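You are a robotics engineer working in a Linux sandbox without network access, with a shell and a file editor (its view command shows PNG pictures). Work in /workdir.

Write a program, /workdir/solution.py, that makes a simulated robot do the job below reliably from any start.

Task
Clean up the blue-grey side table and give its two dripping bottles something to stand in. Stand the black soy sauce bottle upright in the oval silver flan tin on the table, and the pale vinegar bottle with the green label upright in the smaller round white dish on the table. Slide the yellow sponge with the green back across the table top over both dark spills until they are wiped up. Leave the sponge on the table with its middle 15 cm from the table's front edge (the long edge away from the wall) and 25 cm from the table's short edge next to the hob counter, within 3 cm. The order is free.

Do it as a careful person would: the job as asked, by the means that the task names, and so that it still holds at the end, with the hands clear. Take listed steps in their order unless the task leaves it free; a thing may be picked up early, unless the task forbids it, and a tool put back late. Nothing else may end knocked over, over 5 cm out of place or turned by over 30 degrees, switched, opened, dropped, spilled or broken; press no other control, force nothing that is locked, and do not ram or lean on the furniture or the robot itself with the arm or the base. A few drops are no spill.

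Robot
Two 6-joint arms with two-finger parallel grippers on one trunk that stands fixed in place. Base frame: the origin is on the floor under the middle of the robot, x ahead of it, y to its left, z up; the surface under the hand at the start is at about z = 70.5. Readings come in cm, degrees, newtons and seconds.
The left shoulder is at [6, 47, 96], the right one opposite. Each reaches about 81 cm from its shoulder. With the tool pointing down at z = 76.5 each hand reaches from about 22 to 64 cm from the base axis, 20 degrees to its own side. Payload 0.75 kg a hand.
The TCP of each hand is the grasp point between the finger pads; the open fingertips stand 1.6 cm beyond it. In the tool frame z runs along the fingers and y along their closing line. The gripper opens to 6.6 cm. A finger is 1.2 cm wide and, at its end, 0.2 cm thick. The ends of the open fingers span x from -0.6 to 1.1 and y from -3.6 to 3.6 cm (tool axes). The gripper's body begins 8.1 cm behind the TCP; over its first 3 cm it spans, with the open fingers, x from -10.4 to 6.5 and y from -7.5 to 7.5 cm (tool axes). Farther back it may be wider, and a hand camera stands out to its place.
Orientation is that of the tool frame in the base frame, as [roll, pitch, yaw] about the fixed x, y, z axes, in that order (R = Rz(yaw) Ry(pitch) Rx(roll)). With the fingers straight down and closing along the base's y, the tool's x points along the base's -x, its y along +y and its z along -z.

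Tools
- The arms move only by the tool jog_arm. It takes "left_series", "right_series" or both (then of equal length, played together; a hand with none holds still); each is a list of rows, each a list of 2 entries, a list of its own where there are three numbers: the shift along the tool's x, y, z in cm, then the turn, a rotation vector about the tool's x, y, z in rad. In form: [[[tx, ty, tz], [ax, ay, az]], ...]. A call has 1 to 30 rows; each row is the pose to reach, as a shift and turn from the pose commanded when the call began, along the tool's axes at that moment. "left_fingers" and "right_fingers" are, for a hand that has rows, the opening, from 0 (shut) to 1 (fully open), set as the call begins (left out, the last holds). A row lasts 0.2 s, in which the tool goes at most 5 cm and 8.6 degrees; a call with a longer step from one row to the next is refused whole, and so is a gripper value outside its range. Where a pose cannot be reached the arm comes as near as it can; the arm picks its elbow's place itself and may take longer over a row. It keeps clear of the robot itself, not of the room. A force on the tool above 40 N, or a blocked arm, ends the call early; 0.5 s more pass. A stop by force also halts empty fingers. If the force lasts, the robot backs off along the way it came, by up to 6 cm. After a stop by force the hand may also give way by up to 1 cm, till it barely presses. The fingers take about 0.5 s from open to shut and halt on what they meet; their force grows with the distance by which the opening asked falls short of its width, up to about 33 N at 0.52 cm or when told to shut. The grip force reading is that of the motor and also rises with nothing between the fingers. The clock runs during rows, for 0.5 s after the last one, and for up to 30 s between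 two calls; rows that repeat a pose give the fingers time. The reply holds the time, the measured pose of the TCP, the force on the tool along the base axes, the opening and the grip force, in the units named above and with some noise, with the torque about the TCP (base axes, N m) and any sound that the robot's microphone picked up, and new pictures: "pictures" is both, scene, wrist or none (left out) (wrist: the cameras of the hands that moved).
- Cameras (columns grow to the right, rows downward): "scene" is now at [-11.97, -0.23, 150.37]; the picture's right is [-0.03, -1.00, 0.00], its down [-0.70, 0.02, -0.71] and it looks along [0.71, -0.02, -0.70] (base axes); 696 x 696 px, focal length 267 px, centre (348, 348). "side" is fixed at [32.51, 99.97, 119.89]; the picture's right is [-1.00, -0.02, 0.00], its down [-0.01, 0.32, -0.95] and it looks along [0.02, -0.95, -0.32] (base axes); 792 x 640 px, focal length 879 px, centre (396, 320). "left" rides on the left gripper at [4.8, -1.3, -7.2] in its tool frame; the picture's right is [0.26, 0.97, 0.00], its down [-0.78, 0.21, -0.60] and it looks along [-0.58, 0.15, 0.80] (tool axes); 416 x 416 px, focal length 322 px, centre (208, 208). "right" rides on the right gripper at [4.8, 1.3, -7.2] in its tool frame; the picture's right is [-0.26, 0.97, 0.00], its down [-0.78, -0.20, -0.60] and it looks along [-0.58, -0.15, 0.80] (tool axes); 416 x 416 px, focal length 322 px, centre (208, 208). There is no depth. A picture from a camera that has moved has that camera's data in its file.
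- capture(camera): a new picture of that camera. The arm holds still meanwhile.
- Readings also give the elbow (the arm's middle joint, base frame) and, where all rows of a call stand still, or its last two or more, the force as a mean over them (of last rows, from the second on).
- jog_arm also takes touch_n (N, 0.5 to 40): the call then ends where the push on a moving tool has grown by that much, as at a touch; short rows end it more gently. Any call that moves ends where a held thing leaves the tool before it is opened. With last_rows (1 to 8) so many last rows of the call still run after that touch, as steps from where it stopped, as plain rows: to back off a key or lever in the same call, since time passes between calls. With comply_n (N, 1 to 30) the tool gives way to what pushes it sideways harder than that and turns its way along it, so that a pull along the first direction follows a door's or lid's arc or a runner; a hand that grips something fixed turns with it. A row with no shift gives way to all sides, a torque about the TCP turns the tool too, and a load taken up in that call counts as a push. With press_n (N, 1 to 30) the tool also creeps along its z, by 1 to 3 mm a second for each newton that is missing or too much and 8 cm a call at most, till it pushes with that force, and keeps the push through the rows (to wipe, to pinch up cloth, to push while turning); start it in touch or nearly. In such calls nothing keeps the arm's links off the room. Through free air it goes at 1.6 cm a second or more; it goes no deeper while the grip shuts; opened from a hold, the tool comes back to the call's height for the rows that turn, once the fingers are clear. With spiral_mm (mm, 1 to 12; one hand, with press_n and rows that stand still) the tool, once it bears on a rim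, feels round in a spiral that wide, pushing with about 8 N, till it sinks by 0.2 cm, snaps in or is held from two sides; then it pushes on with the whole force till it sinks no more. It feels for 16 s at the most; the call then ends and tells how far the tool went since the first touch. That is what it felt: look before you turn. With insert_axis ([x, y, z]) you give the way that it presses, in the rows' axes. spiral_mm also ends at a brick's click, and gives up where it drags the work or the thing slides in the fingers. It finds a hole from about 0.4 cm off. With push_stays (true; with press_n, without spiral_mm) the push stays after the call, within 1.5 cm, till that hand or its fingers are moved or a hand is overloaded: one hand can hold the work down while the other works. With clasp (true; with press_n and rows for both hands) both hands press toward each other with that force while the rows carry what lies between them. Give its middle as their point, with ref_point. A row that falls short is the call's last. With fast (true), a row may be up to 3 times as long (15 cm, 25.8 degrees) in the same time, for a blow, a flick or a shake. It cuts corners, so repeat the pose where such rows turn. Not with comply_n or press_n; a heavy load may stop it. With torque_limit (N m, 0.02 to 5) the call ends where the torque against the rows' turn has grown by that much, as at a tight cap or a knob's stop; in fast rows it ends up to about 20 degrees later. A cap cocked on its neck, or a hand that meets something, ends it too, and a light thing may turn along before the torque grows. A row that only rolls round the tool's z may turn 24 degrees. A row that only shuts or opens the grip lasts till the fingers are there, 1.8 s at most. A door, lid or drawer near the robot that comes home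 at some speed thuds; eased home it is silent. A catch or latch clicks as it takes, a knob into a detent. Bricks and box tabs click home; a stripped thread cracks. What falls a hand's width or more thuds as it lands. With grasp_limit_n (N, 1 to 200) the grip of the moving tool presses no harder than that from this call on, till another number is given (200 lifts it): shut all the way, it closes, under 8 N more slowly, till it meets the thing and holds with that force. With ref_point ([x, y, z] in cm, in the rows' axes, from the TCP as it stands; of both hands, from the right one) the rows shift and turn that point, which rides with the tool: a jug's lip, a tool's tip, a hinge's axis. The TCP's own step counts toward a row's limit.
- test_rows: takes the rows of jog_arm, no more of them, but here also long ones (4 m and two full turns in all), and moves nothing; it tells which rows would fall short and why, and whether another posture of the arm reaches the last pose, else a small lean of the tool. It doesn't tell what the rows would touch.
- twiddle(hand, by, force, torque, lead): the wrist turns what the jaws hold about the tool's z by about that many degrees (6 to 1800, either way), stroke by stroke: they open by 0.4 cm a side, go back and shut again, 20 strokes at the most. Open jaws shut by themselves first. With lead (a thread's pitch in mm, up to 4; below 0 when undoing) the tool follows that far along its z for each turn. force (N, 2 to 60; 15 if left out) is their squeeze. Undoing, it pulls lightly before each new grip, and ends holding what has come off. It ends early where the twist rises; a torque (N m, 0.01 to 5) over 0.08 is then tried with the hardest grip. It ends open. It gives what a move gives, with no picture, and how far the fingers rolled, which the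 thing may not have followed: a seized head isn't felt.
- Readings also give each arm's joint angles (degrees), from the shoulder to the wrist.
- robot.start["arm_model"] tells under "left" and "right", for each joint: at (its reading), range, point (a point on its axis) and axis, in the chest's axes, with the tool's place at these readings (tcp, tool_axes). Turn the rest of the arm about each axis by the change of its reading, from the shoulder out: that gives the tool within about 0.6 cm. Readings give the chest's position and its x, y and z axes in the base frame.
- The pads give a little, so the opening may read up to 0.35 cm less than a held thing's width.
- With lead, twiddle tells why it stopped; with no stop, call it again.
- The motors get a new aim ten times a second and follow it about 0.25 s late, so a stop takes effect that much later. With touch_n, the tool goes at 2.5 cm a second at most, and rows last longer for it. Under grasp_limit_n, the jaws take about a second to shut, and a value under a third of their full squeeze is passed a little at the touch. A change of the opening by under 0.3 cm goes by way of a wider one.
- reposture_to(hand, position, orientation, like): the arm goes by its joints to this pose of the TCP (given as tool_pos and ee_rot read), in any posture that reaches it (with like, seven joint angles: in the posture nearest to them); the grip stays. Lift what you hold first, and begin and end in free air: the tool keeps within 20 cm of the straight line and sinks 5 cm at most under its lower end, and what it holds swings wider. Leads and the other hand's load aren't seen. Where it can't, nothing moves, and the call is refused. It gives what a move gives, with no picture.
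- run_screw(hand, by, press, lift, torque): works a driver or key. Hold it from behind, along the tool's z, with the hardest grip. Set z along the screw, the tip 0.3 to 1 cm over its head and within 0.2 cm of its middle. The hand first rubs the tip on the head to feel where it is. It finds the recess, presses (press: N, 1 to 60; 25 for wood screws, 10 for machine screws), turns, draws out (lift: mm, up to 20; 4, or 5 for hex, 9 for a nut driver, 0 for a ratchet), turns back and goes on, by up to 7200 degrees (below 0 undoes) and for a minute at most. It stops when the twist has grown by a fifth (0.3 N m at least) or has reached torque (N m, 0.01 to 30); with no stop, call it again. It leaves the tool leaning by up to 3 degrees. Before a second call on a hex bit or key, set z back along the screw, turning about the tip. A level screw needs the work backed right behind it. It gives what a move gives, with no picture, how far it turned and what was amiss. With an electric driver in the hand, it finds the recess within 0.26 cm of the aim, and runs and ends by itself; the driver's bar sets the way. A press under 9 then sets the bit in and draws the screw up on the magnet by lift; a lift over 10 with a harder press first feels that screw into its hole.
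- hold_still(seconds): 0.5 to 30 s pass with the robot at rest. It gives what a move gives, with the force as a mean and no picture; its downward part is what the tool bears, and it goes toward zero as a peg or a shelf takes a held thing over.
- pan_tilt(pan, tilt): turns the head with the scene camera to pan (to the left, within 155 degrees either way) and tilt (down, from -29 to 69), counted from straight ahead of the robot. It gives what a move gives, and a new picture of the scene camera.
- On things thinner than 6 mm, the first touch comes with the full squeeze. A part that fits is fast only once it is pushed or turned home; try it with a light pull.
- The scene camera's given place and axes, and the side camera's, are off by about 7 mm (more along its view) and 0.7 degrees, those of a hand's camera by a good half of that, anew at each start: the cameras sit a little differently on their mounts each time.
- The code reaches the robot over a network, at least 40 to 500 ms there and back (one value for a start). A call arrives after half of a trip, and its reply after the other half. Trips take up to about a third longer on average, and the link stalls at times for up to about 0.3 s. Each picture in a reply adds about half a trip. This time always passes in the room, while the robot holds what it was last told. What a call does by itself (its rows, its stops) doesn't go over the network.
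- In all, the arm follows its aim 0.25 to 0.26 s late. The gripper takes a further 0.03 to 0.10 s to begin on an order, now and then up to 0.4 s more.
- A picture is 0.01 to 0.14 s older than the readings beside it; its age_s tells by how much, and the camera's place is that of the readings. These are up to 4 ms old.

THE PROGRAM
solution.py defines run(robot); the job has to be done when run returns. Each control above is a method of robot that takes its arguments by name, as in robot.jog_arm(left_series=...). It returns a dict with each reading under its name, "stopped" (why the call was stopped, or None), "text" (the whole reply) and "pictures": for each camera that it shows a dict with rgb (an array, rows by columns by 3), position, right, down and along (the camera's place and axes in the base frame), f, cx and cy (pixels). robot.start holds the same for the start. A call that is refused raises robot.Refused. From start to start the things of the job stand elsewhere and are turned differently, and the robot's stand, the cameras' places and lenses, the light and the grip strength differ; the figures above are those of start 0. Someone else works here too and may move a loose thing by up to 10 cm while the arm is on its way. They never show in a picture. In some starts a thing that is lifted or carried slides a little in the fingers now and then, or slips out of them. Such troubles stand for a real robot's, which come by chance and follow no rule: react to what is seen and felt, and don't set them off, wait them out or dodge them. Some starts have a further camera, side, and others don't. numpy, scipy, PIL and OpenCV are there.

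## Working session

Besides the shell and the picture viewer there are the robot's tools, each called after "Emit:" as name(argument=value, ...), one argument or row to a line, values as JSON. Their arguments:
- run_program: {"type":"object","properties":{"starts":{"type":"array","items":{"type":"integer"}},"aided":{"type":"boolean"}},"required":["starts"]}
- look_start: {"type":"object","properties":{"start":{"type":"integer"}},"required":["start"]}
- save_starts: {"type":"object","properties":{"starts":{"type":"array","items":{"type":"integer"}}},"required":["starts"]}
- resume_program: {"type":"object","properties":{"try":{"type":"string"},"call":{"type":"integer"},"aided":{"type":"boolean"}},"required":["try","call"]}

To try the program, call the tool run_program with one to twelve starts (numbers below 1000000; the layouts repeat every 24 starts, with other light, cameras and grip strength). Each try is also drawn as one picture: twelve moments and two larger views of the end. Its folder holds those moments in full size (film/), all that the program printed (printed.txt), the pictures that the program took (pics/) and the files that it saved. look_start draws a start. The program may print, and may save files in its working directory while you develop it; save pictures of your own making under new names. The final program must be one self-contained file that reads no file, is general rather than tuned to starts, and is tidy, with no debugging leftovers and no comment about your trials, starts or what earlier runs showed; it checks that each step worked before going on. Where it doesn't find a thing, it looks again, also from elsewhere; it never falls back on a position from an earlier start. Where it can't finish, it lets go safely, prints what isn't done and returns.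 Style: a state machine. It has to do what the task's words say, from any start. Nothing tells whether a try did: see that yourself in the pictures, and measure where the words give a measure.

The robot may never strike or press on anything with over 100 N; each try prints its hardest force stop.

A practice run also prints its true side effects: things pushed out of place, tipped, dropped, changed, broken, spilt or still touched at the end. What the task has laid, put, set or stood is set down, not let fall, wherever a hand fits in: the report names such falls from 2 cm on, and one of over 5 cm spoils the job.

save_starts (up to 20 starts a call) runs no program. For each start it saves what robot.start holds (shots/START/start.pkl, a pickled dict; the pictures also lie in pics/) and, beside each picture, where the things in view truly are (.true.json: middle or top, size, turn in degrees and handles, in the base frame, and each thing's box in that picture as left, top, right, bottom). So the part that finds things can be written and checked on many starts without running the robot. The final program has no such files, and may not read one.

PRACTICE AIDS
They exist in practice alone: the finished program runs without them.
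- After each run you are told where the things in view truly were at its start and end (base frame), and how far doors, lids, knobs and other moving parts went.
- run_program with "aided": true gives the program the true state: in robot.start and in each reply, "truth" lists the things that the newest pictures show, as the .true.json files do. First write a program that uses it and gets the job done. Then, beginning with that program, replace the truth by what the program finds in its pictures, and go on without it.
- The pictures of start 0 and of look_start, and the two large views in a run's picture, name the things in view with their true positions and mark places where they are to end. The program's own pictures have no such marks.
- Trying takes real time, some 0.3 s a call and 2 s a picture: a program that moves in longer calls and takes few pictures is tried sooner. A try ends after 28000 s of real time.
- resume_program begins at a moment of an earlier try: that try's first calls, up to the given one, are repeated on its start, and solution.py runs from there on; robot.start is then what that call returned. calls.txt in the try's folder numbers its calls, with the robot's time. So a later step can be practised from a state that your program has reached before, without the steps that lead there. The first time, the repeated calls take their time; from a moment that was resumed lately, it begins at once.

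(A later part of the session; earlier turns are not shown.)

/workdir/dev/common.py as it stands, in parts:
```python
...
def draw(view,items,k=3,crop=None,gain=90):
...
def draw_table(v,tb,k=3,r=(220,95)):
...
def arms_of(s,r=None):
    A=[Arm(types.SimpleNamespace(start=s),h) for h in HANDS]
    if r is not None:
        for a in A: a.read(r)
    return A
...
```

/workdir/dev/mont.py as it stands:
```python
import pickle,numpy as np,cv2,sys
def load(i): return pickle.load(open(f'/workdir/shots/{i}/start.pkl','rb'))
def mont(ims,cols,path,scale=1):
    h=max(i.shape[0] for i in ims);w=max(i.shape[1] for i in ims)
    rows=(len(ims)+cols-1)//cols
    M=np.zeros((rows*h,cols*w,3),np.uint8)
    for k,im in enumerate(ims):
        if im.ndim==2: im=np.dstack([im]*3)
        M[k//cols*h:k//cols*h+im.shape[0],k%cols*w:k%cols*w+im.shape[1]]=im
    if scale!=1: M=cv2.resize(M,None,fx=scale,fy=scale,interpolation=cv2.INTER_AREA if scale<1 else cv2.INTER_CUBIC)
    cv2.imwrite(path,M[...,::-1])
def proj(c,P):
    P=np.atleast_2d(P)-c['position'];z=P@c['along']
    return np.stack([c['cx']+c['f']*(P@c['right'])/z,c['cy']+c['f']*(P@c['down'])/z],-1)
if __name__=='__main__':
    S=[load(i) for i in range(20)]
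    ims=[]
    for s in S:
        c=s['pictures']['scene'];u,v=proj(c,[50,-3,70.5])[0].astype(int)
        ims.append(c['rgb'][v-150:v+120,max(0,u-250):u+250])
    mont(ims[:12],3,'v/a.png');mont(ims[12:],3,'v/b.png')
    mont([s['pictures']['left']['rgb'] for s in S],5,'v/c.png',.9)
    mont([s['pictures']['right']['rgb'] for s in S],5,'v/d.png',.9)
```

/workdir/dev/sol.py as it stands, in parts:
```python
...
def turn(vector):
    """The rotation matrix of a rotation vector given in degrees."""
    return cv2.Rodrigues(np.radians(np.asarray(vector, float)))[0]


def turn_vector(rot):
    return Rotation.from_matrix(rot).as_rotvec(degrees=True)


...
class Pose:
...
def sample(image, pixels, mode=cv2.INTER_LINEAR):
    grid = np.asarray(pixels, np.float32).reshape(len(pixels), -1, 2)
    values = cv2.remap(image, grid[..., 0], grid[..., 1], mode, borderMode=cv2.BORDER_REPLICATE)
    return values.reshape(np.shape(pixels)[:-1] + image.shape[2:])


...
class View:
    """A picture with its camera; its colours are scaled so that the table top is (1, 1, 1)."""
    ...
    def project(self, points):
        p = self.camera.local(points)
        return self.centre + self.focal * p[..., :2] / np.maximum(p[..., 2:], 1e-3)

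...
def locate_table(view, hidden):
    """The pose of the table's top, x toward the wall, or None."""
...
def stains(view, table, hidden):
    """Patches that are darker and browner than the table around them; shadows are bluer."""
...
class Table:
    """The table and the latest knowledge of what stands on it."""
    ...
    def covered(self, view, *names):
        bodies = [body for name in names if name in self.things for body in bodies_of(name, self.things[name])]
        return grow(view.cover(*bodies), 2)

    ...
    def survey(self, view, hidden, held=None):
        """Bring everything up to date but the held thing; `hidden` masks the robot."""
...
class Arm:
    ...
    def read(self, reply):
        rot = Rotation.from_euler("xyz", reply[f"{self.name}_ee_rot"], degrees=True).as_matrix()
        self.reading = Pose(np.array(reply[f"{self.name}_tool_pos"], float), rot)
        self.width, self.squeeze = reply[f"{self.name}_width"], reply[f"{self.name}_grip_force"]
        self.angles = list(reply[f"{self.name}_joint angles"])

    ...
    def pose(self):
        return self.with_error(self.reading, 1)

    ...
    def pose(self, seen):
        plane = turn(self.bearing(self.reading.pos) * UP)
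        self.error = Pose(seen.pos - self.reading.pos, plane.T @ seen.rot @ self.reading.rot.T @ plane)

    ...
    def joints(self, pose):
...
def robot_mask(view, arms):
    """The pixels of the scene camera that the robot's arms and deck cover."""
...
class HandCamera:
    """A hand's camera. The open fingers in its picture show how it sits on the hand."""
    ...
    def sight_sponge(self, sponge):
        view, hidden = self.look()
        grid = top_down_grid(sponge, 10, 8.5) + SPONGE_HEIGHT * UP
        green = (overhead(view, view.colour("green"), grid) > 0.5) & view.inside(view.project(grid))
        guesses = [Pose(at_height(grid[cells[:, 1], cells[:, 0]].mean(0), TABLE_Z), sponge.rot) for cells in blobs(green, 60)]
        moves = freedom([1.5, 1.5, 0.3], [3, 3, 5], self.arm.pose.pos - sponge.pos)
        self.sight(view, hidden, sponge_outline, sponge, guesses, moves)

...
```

```bash
cd /workdir; head -14 runs/006_start0/printed.txt | cut -c1-200; head -5 runs/006_start8/printed.txt| cut -c1-200;  head -18 runs/006_start14/printed.txt| cut -c1-200; cd dev; python - <<'E'
from common import *
import re
L=pickle.load(open('/workdir/runs/006_start8/log.pkl','rb'))
for i,(n,k,r) in enumerate(L):
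    if i>26 and n=='jog_arm':
        print(i,len(k['left_series']),r['time_s'],r['left_tool_pos'],r['left_ee_rot'],r['left_joint angles'],[l[:420] for l in r['text'].split('\n') if 'reach' in l])
E
```

```text
error [ 0.19 -0.89 -0.22] [-0.38 -0.35 -2.49]
9 over t 21.1 tip [47.38 21.99  4.49] miss [-0.04  0.09  1.29] [ 0.   -0.1   0.26] pitch 90 F [-13.86  -0.08   4.7 ] | sponge rel [-0.11  0.41] top 3.2 yaw 60 rel -89
10 press 0.0 t 22.8 tip [47.35 21.88  3.16] miss [ 0.   -0.02 -0.04] [ 0.1   0.4  -0.04] pitch 90 F [-15.09  -0.39   4.2 ] | sponge rel [-0.14  0.52] top 3.2 yaw 60 rel -89
11 press 0.5 t 24.2 tip [47.25 21.99  2.8 ] miss [-0.15  0.03  0.1 ] [-0.1   0.3   0.26] pitch 90 F [ 3.98 -0.98  6.5 ] | sponge rel [0.01 0.48] top 3.2 yaw 60 rel -89
12 press 1.0 t 25.7 tip [47.47 21.83  2.56] miss [ 0.12 -0.01  0.36] [ 0.2  -0.1  -0.24] pitch 90 F [-7.12 -0.23  8.4 ] | sponge rel [-0.19  0.55] top 3.2 yaw 60 rel -89
13 press 1.4 t 27.2 tip [47.36 21.86  2.21] miss [ 0.01 -0.04  0.41] [0.1  0.   0.16] pitch 90 F [-7.54 -1.07 10.7 ] | sponge rel [-0.16  0.54] top 3.1 yaw 60 rel -89
15 tan+ t 29.8 tip [49.43 24.49  2.32] miss [ 0.36 -0.72  0.53] [-0.39 -0.51 -0.16] pitch 90 F [-10.49  -4.54   8.5 ] | sponge rel [0.01 0.36] top 3.3 yaw 65 rel -88
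16 tan- t 32.1 tip [46.89 20.85  2.14] miss [0.11 0.85 0.34] [ 0.6  -0.31  0.33] pitch 90 F [10.96  4.76  5.1 ] | sponge rel [-0.03  0.99] top 3.3 yaw 59 rel -89
17 tan0 t 33.8 tip [47.28 21.51  2.14] miss [ 0.12 -0.37  0.35] [-0.1  -0.4  -0.14] pitch 90 F [ 2.7  -3.04  9.3 ] | sponge rel [-0.02  0.45] top 3.2 yaw 59 rel -89
18 zig t 35.6 tip [47.44 24.13  2.58] miss [ 0.38 -0.35  0.79] [ 0.1  -0.6  -0.52] pitch 90 F [16.46 -1.88 -1.8 ] | sponge rel [0.05 0.45] top 3.3 yaw 62 rel -89
19 zig t 37.9 tip [42.65 21.91  2.54] miss [0.36 0.26 0.75] [ 0.1  -0.6   0.64] pitch 90 F [14.89  2.68 -2.8 ] | sponge rel [0.04 0.74] top 3.3 yaw 58 rel -88
20 zig t 39.8 tip [42.36 23.82  2.52] miss [ 0.51 -0.42  0.73] [-0.19 -1.    0.05] pitch 90 F [14.86 -1.91 -1.5 ] | sponge rel [0.14 0.42] top 3.4 yaw 59 rel -88
21 to t 41.9 tip [40.38 22.11  2.05] miss [0.24 0.81 0.26] [ 0.69 -0.51 -0.07] pitch 90 F [9.46 4.5  8.7 ] | sponge rel [0.1  0.92] top 3.5 yaw 56 rel -88
22 wipe t 47.9 tip [31.74 15.64  2.42] miss [0.34 0.24 0.63] [ 0.1  -0.8   0.95] pitch 90 F [12.81  4.1  -0.5 ] | sponge rel [-0.13  0.57] top 3.3 yaw 42 rel -87
error [ 1.9   1.48 -0.41] [ 0.77  1.57 -2.37]
9 over t 19.6 tip [57.94 27.43  4.56] miss [0.22 0.01 1.28] [-0.1  -0.4   0.34] pitch 80 F [-9.03  0.98  4.3 ] | sponge rel [-1.77 -1.66] top 3.2 yaw -32 rel -12
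10 press 0.0 t 21.1 tip [57.61 27.5   3.27] miss [-0.1  -0.05 -0.01] [-0.1  -0.1  -0.36] pitch 80 F [ 4.04 -0.5   4.7 ] | sponge rel [-1.44 -1.61] top 3.2 yaw -32 rel -12
11 press 0.5 t 22.4 tip [57.81 27.5   2.92] miss [0.07 0.02 0.14] [ 0.   -0.6   0.06] pitch 80 F [-9.89  0.44  4.7 ] | sponge rel [-1.62 -1.68] top 3.2 yaw -32 rel -12
12 press 1.0 t 23.6 tip [57.76 27.39  2.61] miss [ 0.07 -0.09  0.33] [-0.29 -0.3  -0.3 ] pitch 80 F [-16.86   1.31   5.7 ] | sponge rel [-1.57 -1.65] top 3.2 yaw -33 rel -12
error [ 1.72 -0.51 -0.01] [-0.45 -0.6   3.34]
9 over t 21.8 tip [52.68 15.64  4.67] miss [ 0.1  -0.14  1.37] [-0.39 -0.    0.74] pitch 77 F [-16.73   1.41   5.3 ] | sponge rel [-1.98 -0.78] top 3.2 yaw 17 rel 51
10 press 0.0 t 23.6 tip [52.66 15.88  3.35] miss [-0.06  0.05  0.05] [-0.1  -0.3  -0.19] pitch 77 F [ 4.66 -1.22  4.6 ] | sponge rel [-1.84 -0.96] top 3.2 yaw 17 rel 51
11 press 0.5 t 25.2 tip [52.65 15.91  2.96] miss [-0.08  0.06  0.16] [-0.   -0.2  -0.27] pitch 77 F [-15.92   0.45   6.9 ] | sponge rel [-1.81 -0.98] top 3.2 yaw 17 rel 50
12 press 1.0 t 26.7 tip [52.86 15.75  2.67] miss [0.17 0.04 0.37] [-0.   -0.4  -0.27] pitch 77 F [-13.62  -0.66   8.1 ] | sponge rel [-1.93 -0.99] top 3.4 yaw 17 rel 50
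13 press 1.4 t 28.3 tip [52.95 15.73  2.45] miss [0.25 0.07 0.55] [-0.   -1.   -0.27] pitch 77 F [-10.71   0.56   8.9 ] | sponge rel [-1.94 -0.96] top 3.4 yaw 17 rel 50
15 tan+ t 31.2 tip [54.97 18.45  2.39] miss [ 0.37 -0.59  0.49] [-0.28 -1.1  -0.35] pitch 76 F [-10.3   -3.57  10.2 ] | sponge rel [-1.8  -1.22] top 3.4 yaw 20 rel 50
16 tan- t 33.5 tip [52.24 14.61  2.43] miss [0.26 0.76 0.53] [ 0.38 -0.8   0.18] pitch 77 F [-13.44   4.02   8.  ] | sponge rel [-1.73 -0.74] top 3.3 yaw 15 rel 50
17 tan0 t 35.3 tip [52.54 15.31  2.33] miss [ 0.15 -0.5   0.43] [-0.19 -0.6  -0.32] pitch 77 F [ 8.05 -3.83  5.7 ] | sponge rel [-1.68 -1.15] top 3.3 yaw 15 rel 50
18 zig t 37.5 tip [52.85 18.38  2.33] miss [ 0.29 -0.64  0.48] [-0.19 -0.7  -0.8 ] pitch 82 F [-9.09 -3.91  6.8 ] | sponge rel [-1.51 -1.48] top 3.8 yaw 19 rel 51
19 zig t 39.8 tip [48.55 17.86  2.51] miss [0.33 0.56 0.72] [ 0.39 -1.    0.13] pitch 90 F [8.08 3.59 5.4 ] | sponge rel [-1.47 -0.96] top 3.6 yaw 15 rel 49
20 zig t 42.3 tip [48.45 23.06  2.64] miss [ 0.43 -0.31  0.85] [-0.5  -1.5  -0.47] pitch 90 F [11.71 -3.27 -1.7 ] | sponge rel [-1.66 -1.23] top 3.5 yaw 21 rel 50
21 zig t 44.4 tip [44.61 22.32  2.61] miss [0.47 0.59 0.82] [ 0.18 -1.5   0.23] pitch 90 F [16.48  3.18 -0.7 ] | sponge rel [-1.57 -0.9 ] top 3.5 yaw 17 rel 49
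22 zig t 46.3 tip [44.21 24.34  2.57] miss [ 0.53 -0.24  0.79] [-0.39 -1.9   0.03] pitch 90 F [16.67 -3.02 -0.1 ] | sponge rel [-1.47 -1.27] top 3.7 yaw 20 rel 51
23 to t 48.5 tip [41.93 22.68  2.12] miss [0.31 0.81 0.33] [ 0.38 -0.91  0.27] pitch 90 F [10.15  4.81  6.1 ] | sponge rel [-1.47 -0.73] top 3.6 yaw 16 rel 50
24 wipe t 54.7 tip [33.67 16.04  2.36] miss [0.41 0.45 0.57] [-0.21 -1.6   0.61] pitch 90 F [9.26 4.2  1.  ] | sponge rel [-1.44 -1.22] top 3.3 yaw 3 rel 51
27 wipe t 63.9 tip [33.66 16.41  2.18] miss [0.16 0.68 0.38] [ 0.29 -0.5   0.12] pitch 90 F [-13.25   5.92  12.1 ] | sponge rel [-1.68 -1.13] top 3.6 yaw 4 rel 52
28 to t 70.4 tip [40.44  6.44  2.02] miss [-0.04 -0.56  0.21] [-0.3  -0.4  -0.38] pitch 85 F [-3.26 -4.45  8.5 ] | sponge rel [-2.11 -1.93] top 4.4 yaw -2 rel 47
27 30 56.6 [33.14, 26.63, 74.63] [179.8, 0.1, 146.7] [37.0, 26.0, 0.0, 123.1, -0.4, 30.9, 3.9] []
28 3 57.9 [32.67, 25.27, 74.61] [180.0, 0.2, 144.3] [39.2, 26.5, 0.0, 122.1, -0.1, 31.2, 3.5] []
29 30 64.7 [43.97, 17.87, 74.6] [-179.9, 0.1, 145.2] [37.4, 43.1, 0.0, 86.9, 0.2, 50.0, 2.4] []
30 30 71.5 [51.91, 7.72, 75.17] [179.9, 27.5, 141.5] [40.9, 50.5, 0.0, 75.6, -2.7, 26.5, 4.6] []
31 30 75.6 [55.45, 3.54, 75.34] [-179.3, 47.9, 140.8] [41.7, 55.5, 0.0, 74.7, -31.5, 2.2, 33.1] ["left hand out of reach, approached as far as the arm can: row 17 (row 17: the arm can't take that pose from this posture; short by 1.3 cm and 2.0 degrees)"]
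```

View /workdir/runs/006_start8/film.png

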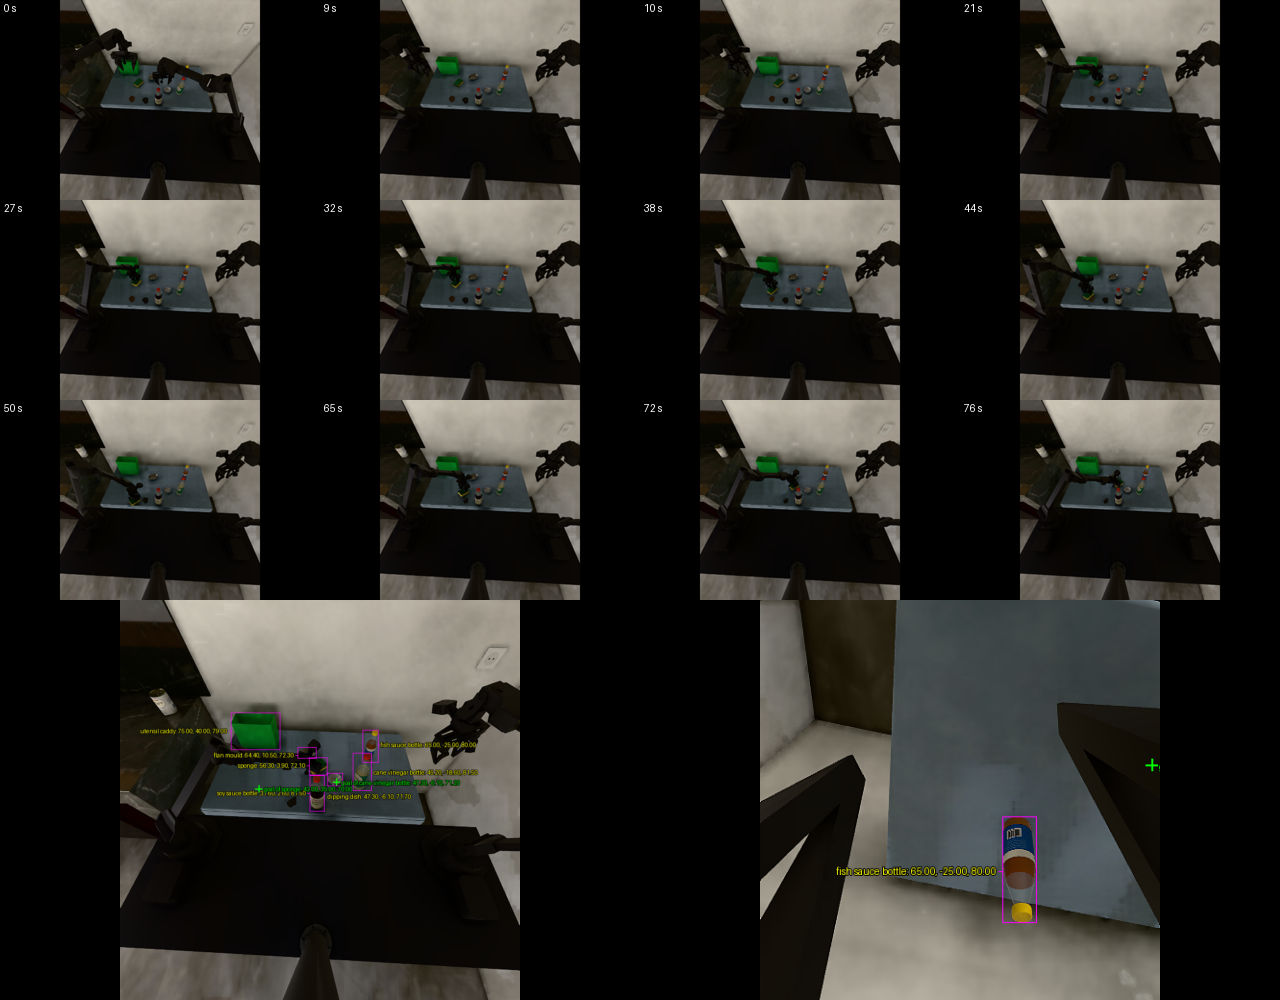

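```bash
cd /workdir/dev; cat > t26.py <<'E'
from common import *
ims=[]
for run in('006_start8','006_start12'):
    L=pickle.load(open(f'/workdir/runs/{run}/log.pkl','rb'));A=arms_of(L[0][2])
    for i,(n,k,r) in enumerate(L[:10]):
        if 'left_tool_pos' in r:
            for a in A:a.read(r)
        if n=='capture' and k['camera']=='scene':
            v=View(r['pictures']['scene']);h=robot_mask(v,A);tb=Table(locate_table(v,h));tb.survey(v,h)
            print(run,i,{k:p.pos[:2].round(1) for k,p in tb.things.items()},[(s.mean(0)[:2].round(1),len(s)/16) for s in tb.spills],v.white)
            hh=h|tb.covered(v,*tb.things)
            print([(s.mean(0)[:2].round(1),len(s)/16,np.median(sample(v.rgb,v.project(s)),0)) for s in stains(v,tb.pose,hh)][:6])
            ims.append(draw_table(v,tb,3,(190,85)))
        if n=='capture' and k['camera']=='left': cv2.imwrite(f'/workdir/v/{run}.png',r['pictures']['left']['rgb'][...,::-1])
cv2.imwrite('/workdir/v/a.png',np.vstack(ims)[...,::-1])
E
python t26.py
```

```text
006_start8 5 {'caddy': array([76.2, 41.4]), 'soy': array([32.5,  3.6]), 'vinegar': array([ 46.1, -17.8]), 'sponge': array([57.3, 27.7]), 'tin': array([65.6, 11.3]), 'dish': array([48.1, -5.2])} [(array([ 78.9, -28.4]), 44.1875), (array([36.3, 31.1]), 37.1875)] [56.63 64.35 63.5 ]
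[(array([ 78.9, -28.4]), 44.1875, array([1.31, 0.7 , 0.47], dtype=float32)), (array([36.3, 31.1]), 37.1875, array([0.64, 0.32, 0.08], dtype=float32)), (array([35.1, 17. ]), 33.875, array([0.23, 0.16, 0.06], dtype=float32)), (array([ 88.4, -32. ]), 4.375, array([3.01, 2.16, 0.47], dtype=float32))]
006_start12 5 {'spare bottle': array([ 69.9, -39.7]), 'caddy': array([78.6, 24.9]), 'soy': array([36. , -9.1]), 'vinegar': array([ 45.2, -34.1]), 'sponge': array([62.5, 11. ]), 'tin': array([ 67. , -15.9]), 'dish': array([ 58.2, -34.7])} [(array([39.4, 14.8]), 35.4375), (array([38.7,  1. ]), 29.375)] [38.24 45.29 44.4 ]
[(array([39.4, 14.8]), 35.4375, array([0.73, 0.31, 0.05], dtype=float32)), (array([38.7,  1. ]), 29.375, array([0.23, 0.14, 0.04], dtype=float32))]
```

View /workdir/v/a.png

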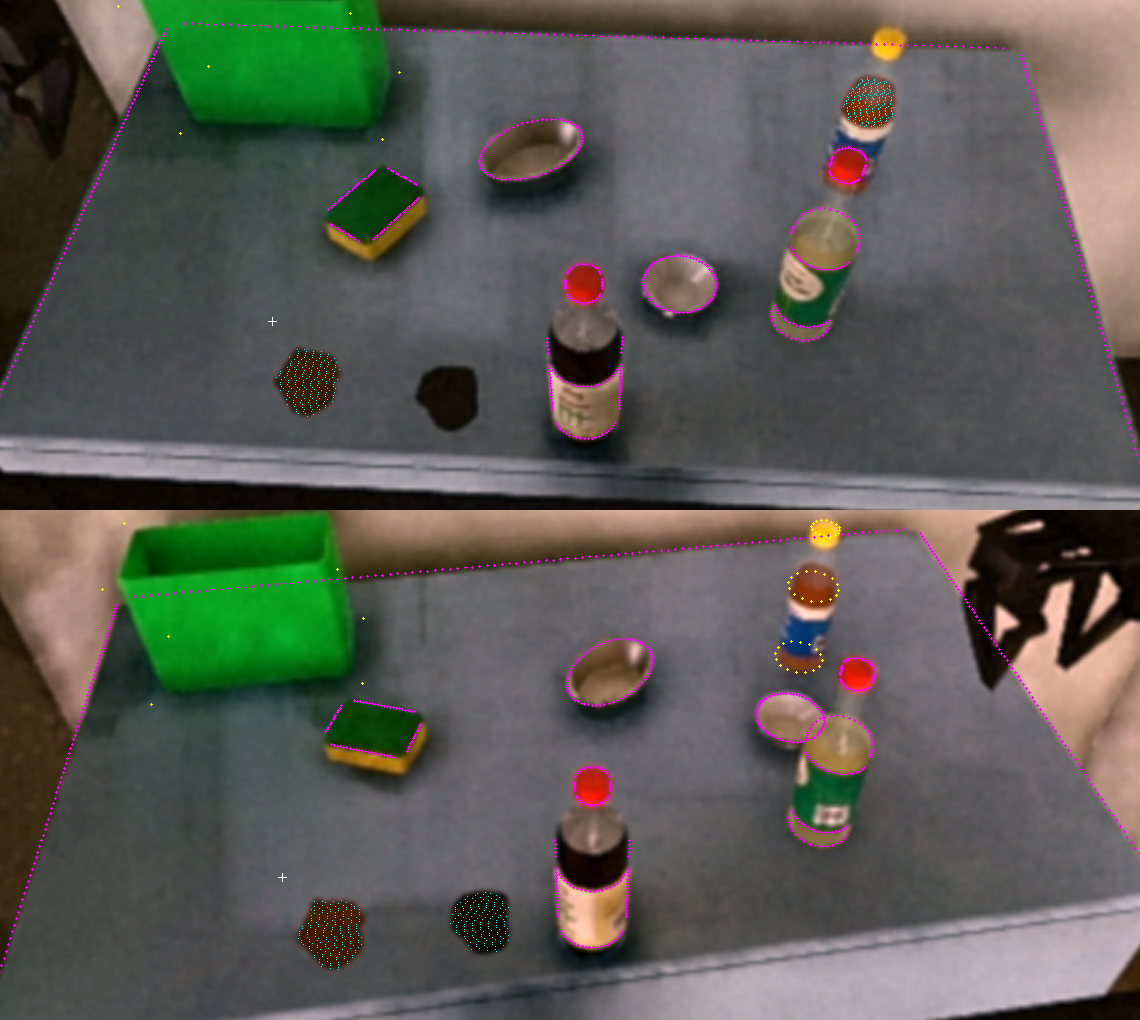

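View /workdir/v/006_start12.png

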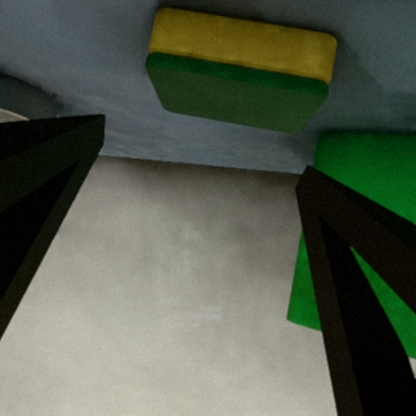

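```bash
cd /workdir/dev; cat > t27.py <<'E'
from common import *
import sol
ims=[]
for run in('006_start0','006_start8','006_start14','006_start12'):
    L=pickle.load(open(f'/workdir/runs/{run}/log.pkl','rb'));A=arms_of(L[0][2]);a=A[0]
    R=types.SimpleNamespace(start=L[0][2]);cam=HandCamera(R,a)
    for i,(n,k,r) in enumerate(L[:10]):
        if 'left_tool_pos' in r:
            for b in A:b.read(r)
        if n=='capture' and k['camera']=='scene':
            v=View(r['pictures']['scene']);h=robot_mask(v,A);tb=Table(locate_table(v,h));tb.survey(v,h)
        if n=='capture' and k['camera']=='left':
            R.capture=lambda camera:r;S=tb.things['sponge'];fo=sol.fit_outline
            def spy(v,o,p,*x,**k):
                f=fo(v,o,p,*x,**k)
                if o is sponge_outline: print(run,'guess',p.pos,'fit',f.pose.pos,turn_vector(f.pose.rot@S.rot.T),f[1:],'known',S.pos,'mount',cam.support);ims.append(np.hstack([draw(v,[(o,p)],1),draw(v,[(o,f.pose)],1)]))
                return f
            sol.fit_outline=spy
            try: cam.sight_sponge(S)
            except Setback as e: print(e)
            sol.fit_outline=fo
cv2.imwrite('/workdir/v/a.png',np.vstack(ims[-3:])[...,::-1])
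E
python t27.py
```

```text
006_start0 guess [47.29 22.95 70.5 ] fit [47.19 22.93 70.72] [0.51 0.1  2.49] (1.0, 1.0) known [47.41 21.87 70.5 ] mount 0.9930555555555556
006_start8 guess [56.09 25.98 70.5 ] fit [55.78 25.96 70.99] [-1.28 -1.2   2.37] (0.8484848484848485, 1.0) known [57.3  27.67 70.5 ] mount 0.9791666666666666
006_start14 guess [51.1  16.64 70.5 ] fit [50.46 16.67 70.49] [ 0.71  0.25 -3.34] (0.7121212121212122, 1.0) known [52.32 16.06 70.5 ] mount 0.9375
006_start12 guess [68.78 18.05 70.5 ] fit [69.18 17.97 70.67] [-2.55  0.49  3.43] (0.6818181818181818, 0.17777777777777778) known [62.47 10.96 70.5 ] mount 1.0
006_start12 guess [59.91 14.53 70.5 ] fit [60.87 13.86 70.85] [-0.7  -1.59  1.34] (1.0, 0.4393939393939394) known [62.47 10.96 70.5 ] mount 1.0
the hand's camera does not show the thing where it was
```

View /workdir/v/a.png

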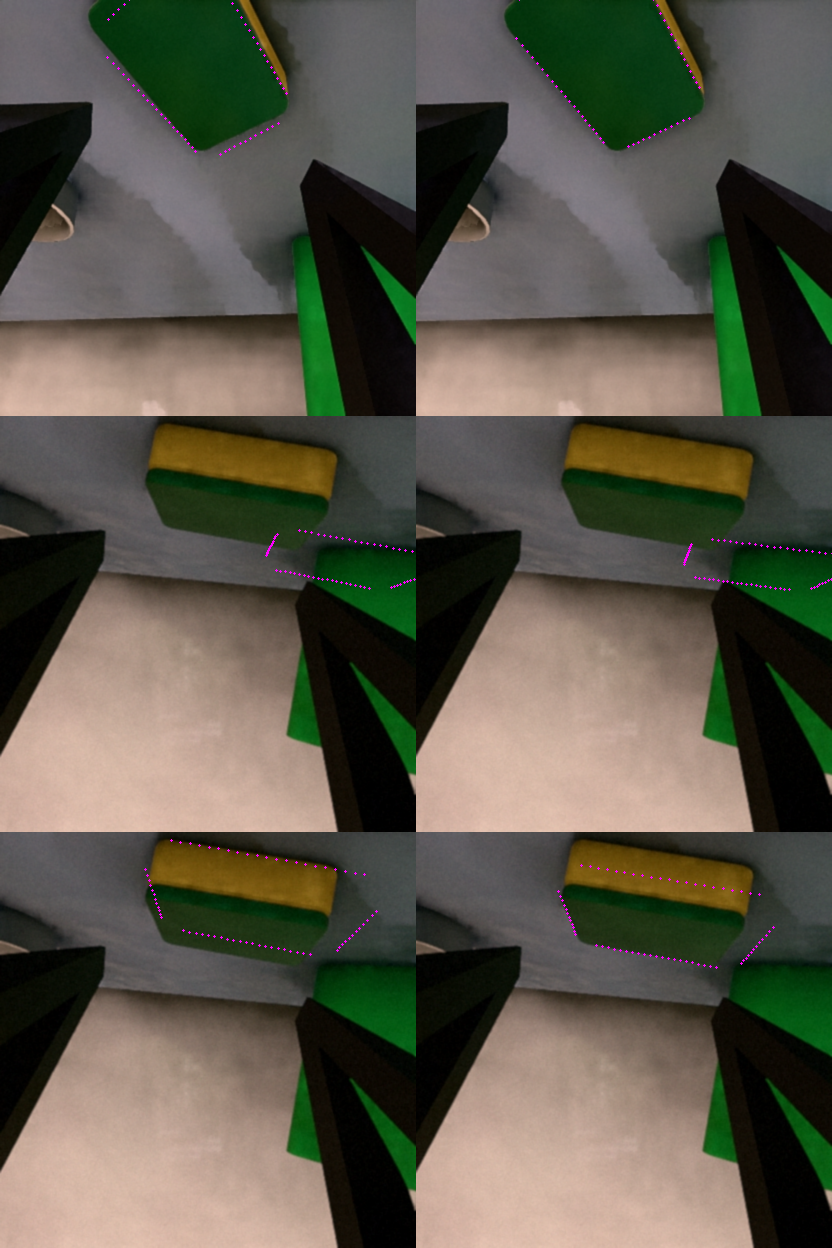

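```bash
cd /workdir/dev; cat > t28.py <<'E'
from common import *
ims=[]
for run in('006_start0','006_start14'):
    L=pickle.load(open(f'/workdir/runs/{run}/log.pkl','rb'));row=[]
    for i,(n,k,r) in enumerate(L):
        if n=='capture' and k['camera']=='side':
            v=View(r['pictures']['side']);u,w=v.project(np.array([37,12,72.])).astype(int);im=r['pictures']['side']['rgb'][w-70:w+70,u-150:u+150]
            row.append(cv2.resize(np.clip(im*2.,0,255).astype(np.uint8),None,fx=2,fy=2))
    ims.append(np.vstack([row[1],row[2],row[-1]]))
cv2.imwrite('/workdir/v/a.png',np.hstack(ims)[...,::-1])
E
python t28.py
```

```text
(no output)
```

View /workdir/v/a.png

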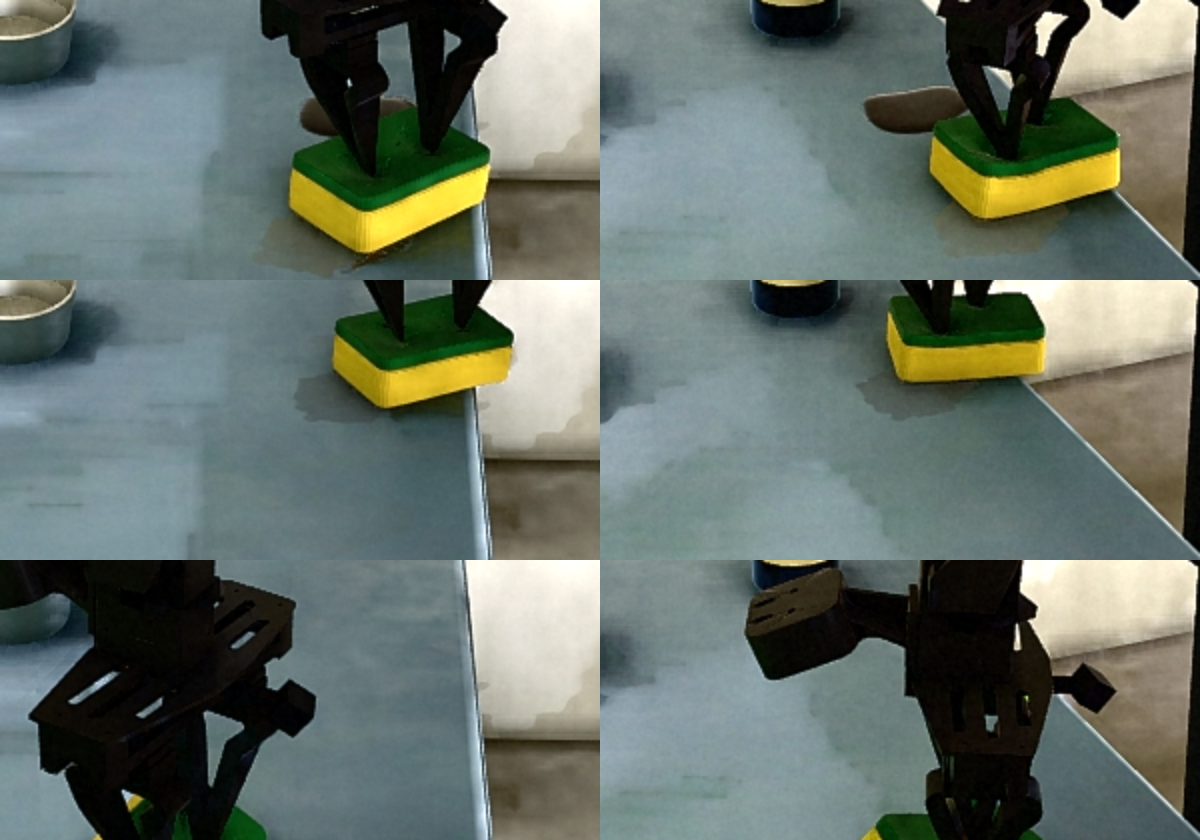

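```bash
cd /workdir/dev; cat > t29.py <<'E'
from common import *
for run,calls in(('006_start8',[31]),('005_start0',[123])):
    L=pickle.load(open(f'/workdir/runs/{run}/log.pkl','rb'));A={a.name:a for a in arms_of(L[0][2])};cmd={}
    for i,(n,k,r) in enumerate(L):
        if n=='reposture_to':
            h=k['hand'];cmd[h]=Pose(np.array(k['position']),Rotation.from_euler('xyz',k['orientation'],degrees=True).as_matrix());A[h].read(r)
        if n!='jog_arm': continue
        h='left' if 'left_series' in k else 'right';a=A[h];a.read(r)
        if h not in cmd: continue
        P=[cmd[h]@Pose(np.array(t),turn(np.degrees(w))) for t,w in k[h+'_series']];cmd[h]=P[-1]
        if i in calls:
            for q,p in enumerate(P[:20]): print(q+1,p.pos,a.joints(p))
            print('read',a.reading.pos,a.joints(a.reading),a.angles)
print([ (k,np.array(v).round(1).tolist()) for k,v in L[0][2]['arm_model']['left'].items() if k in('range','at')])
E
python t29.py
```

```text
1 [51.12  5.36 75.54] [-43.12  62.08  63.49   3.04  24.58  -5.13]
2 [50.52  3.93 75.56] [-44.49  62.56  62.99   3.35  23.21  -5.43]
3 [50.11  2.98 75.58] [-45.39  62.93  62.58   3.57  22.33  -5.63]
4 [49.97  2.64 75.58] [-45.7   63.07  62.41   3.65  22.03  -5.71]
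5 [50.18  3.44 75.11] [-45.05  63.06  63.38   3.77  21.49  -5.82]
6 [50.99  4.02 75.1 ] [-44.15  63.09  63.8    4.14  19.95  -6.17]
7 [52.21  4.88 75.11] [-42.82  63.21  64.29   4.79  17.72  -6.8 ]
8 [53.65  5.89 75.11] [-41.27  63.48  64.66   5.75  15.19  -7.73]
9 [55.09  6.91 75.12] [-39.74  63.87  64.8    7.04  12.76  -8.98]
10 [56.5   7.61 75.39] [-38.46  64.3   64.32   8.49  10.79 -10.4 ]
11 [57.5   8.05 75.64] [-37.61  64.63  63.81   9.74   9.53 -11.62]
12 [57.78  8.25 75.64] [-37.31  64.76  63.74  10.24   9.09 -12.12]
13 [57.12  7.81 75.27] [-37.99  64.84  64.41  11.04   8.48 -12.92]
14 [56.54  6.88 75.13] [-38.96  65.11  64.8   14.     6.77 -15.87]
15 [55.81  5.36 75.11] [-40.41  65.62  64.89  21.85   4.36 -23.71]
16 [55.23  3.25 75.59] [-42.08  66.37  63.91  47.68   1.99 -49.52]
17 [54.6   1.77 75.55] [-43.73  67.28  63.41 -64.62  -2.86  62.8 ]
18 [53.88  0.17 75.62] [-45.1   68.18  62.75 -33.51  -4.4   31.72]
19 [53.39 -0.86 75.63] [-46.    68.84  62.17 -25.07  -5.64  23.29]
20 [53.22 -1.22 75.63] [-46.32  69.09  61.95 -23.08  -6.08  21.31]
read [55.45  3.54 75.34] [-41.66  66.66  63.55  30.85   2.2  -32.48] [41.7, 55.5, 0.0, 74.7, -31.5, 2.2, 33.1]
1 [ 38.02 -34.66 101.14] [ 20.73 -16.41 128.1    1.7   19.33  -1.62]
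2 [ 37.97 -34.57 100.1 ] [ 20.88 -15.48 129.66   2.08  16.79  -1.87]
3 [ 37.94 -34.57  98.58] [ 20.93 -13.92 131.81   2.37  12.99  -2.21]
4 [ 37.9  -34.57  96.9 ] [ 21.   -11.86 134.05   3.09   8.6   -2.98]
5 [ 37.87 -34.56  95.39] [ 21.06  -9.68 135.92   5.23   4.48  -5.17]
6 [ 37.84 -34.54  94.34] [ 21.1   -7.99 137.13  16.17   1.56 -16.13]
7 [ 37.86 -34.43  94.05] [ 21.11  -7.35 137.54  80.87   0.7  -80.84]
8 [ 37.86 -34.43  94.05] [ 21.11  -7.35 137.54  80.87   0.7  -80.84]
read [ 38.01 -34.47  93.82] [ 21.32  -6.66 136.82   2.71   1.24  -2.77] [21.3, -17.9, 0.0, 148.0, 4.9, 1.3, -5.0]
[('at', [59.9, 12.3, 0.0, 72.2, 0.0, 96.1, 59.9]), ('range', [[-175.0, 175.0], [-104.0, 70.0], [0.0, 0.0], [2.0, 178.0], [-175.0, 175.0], [-105.0, 126.0], [-175.0, 175.0]])]
```

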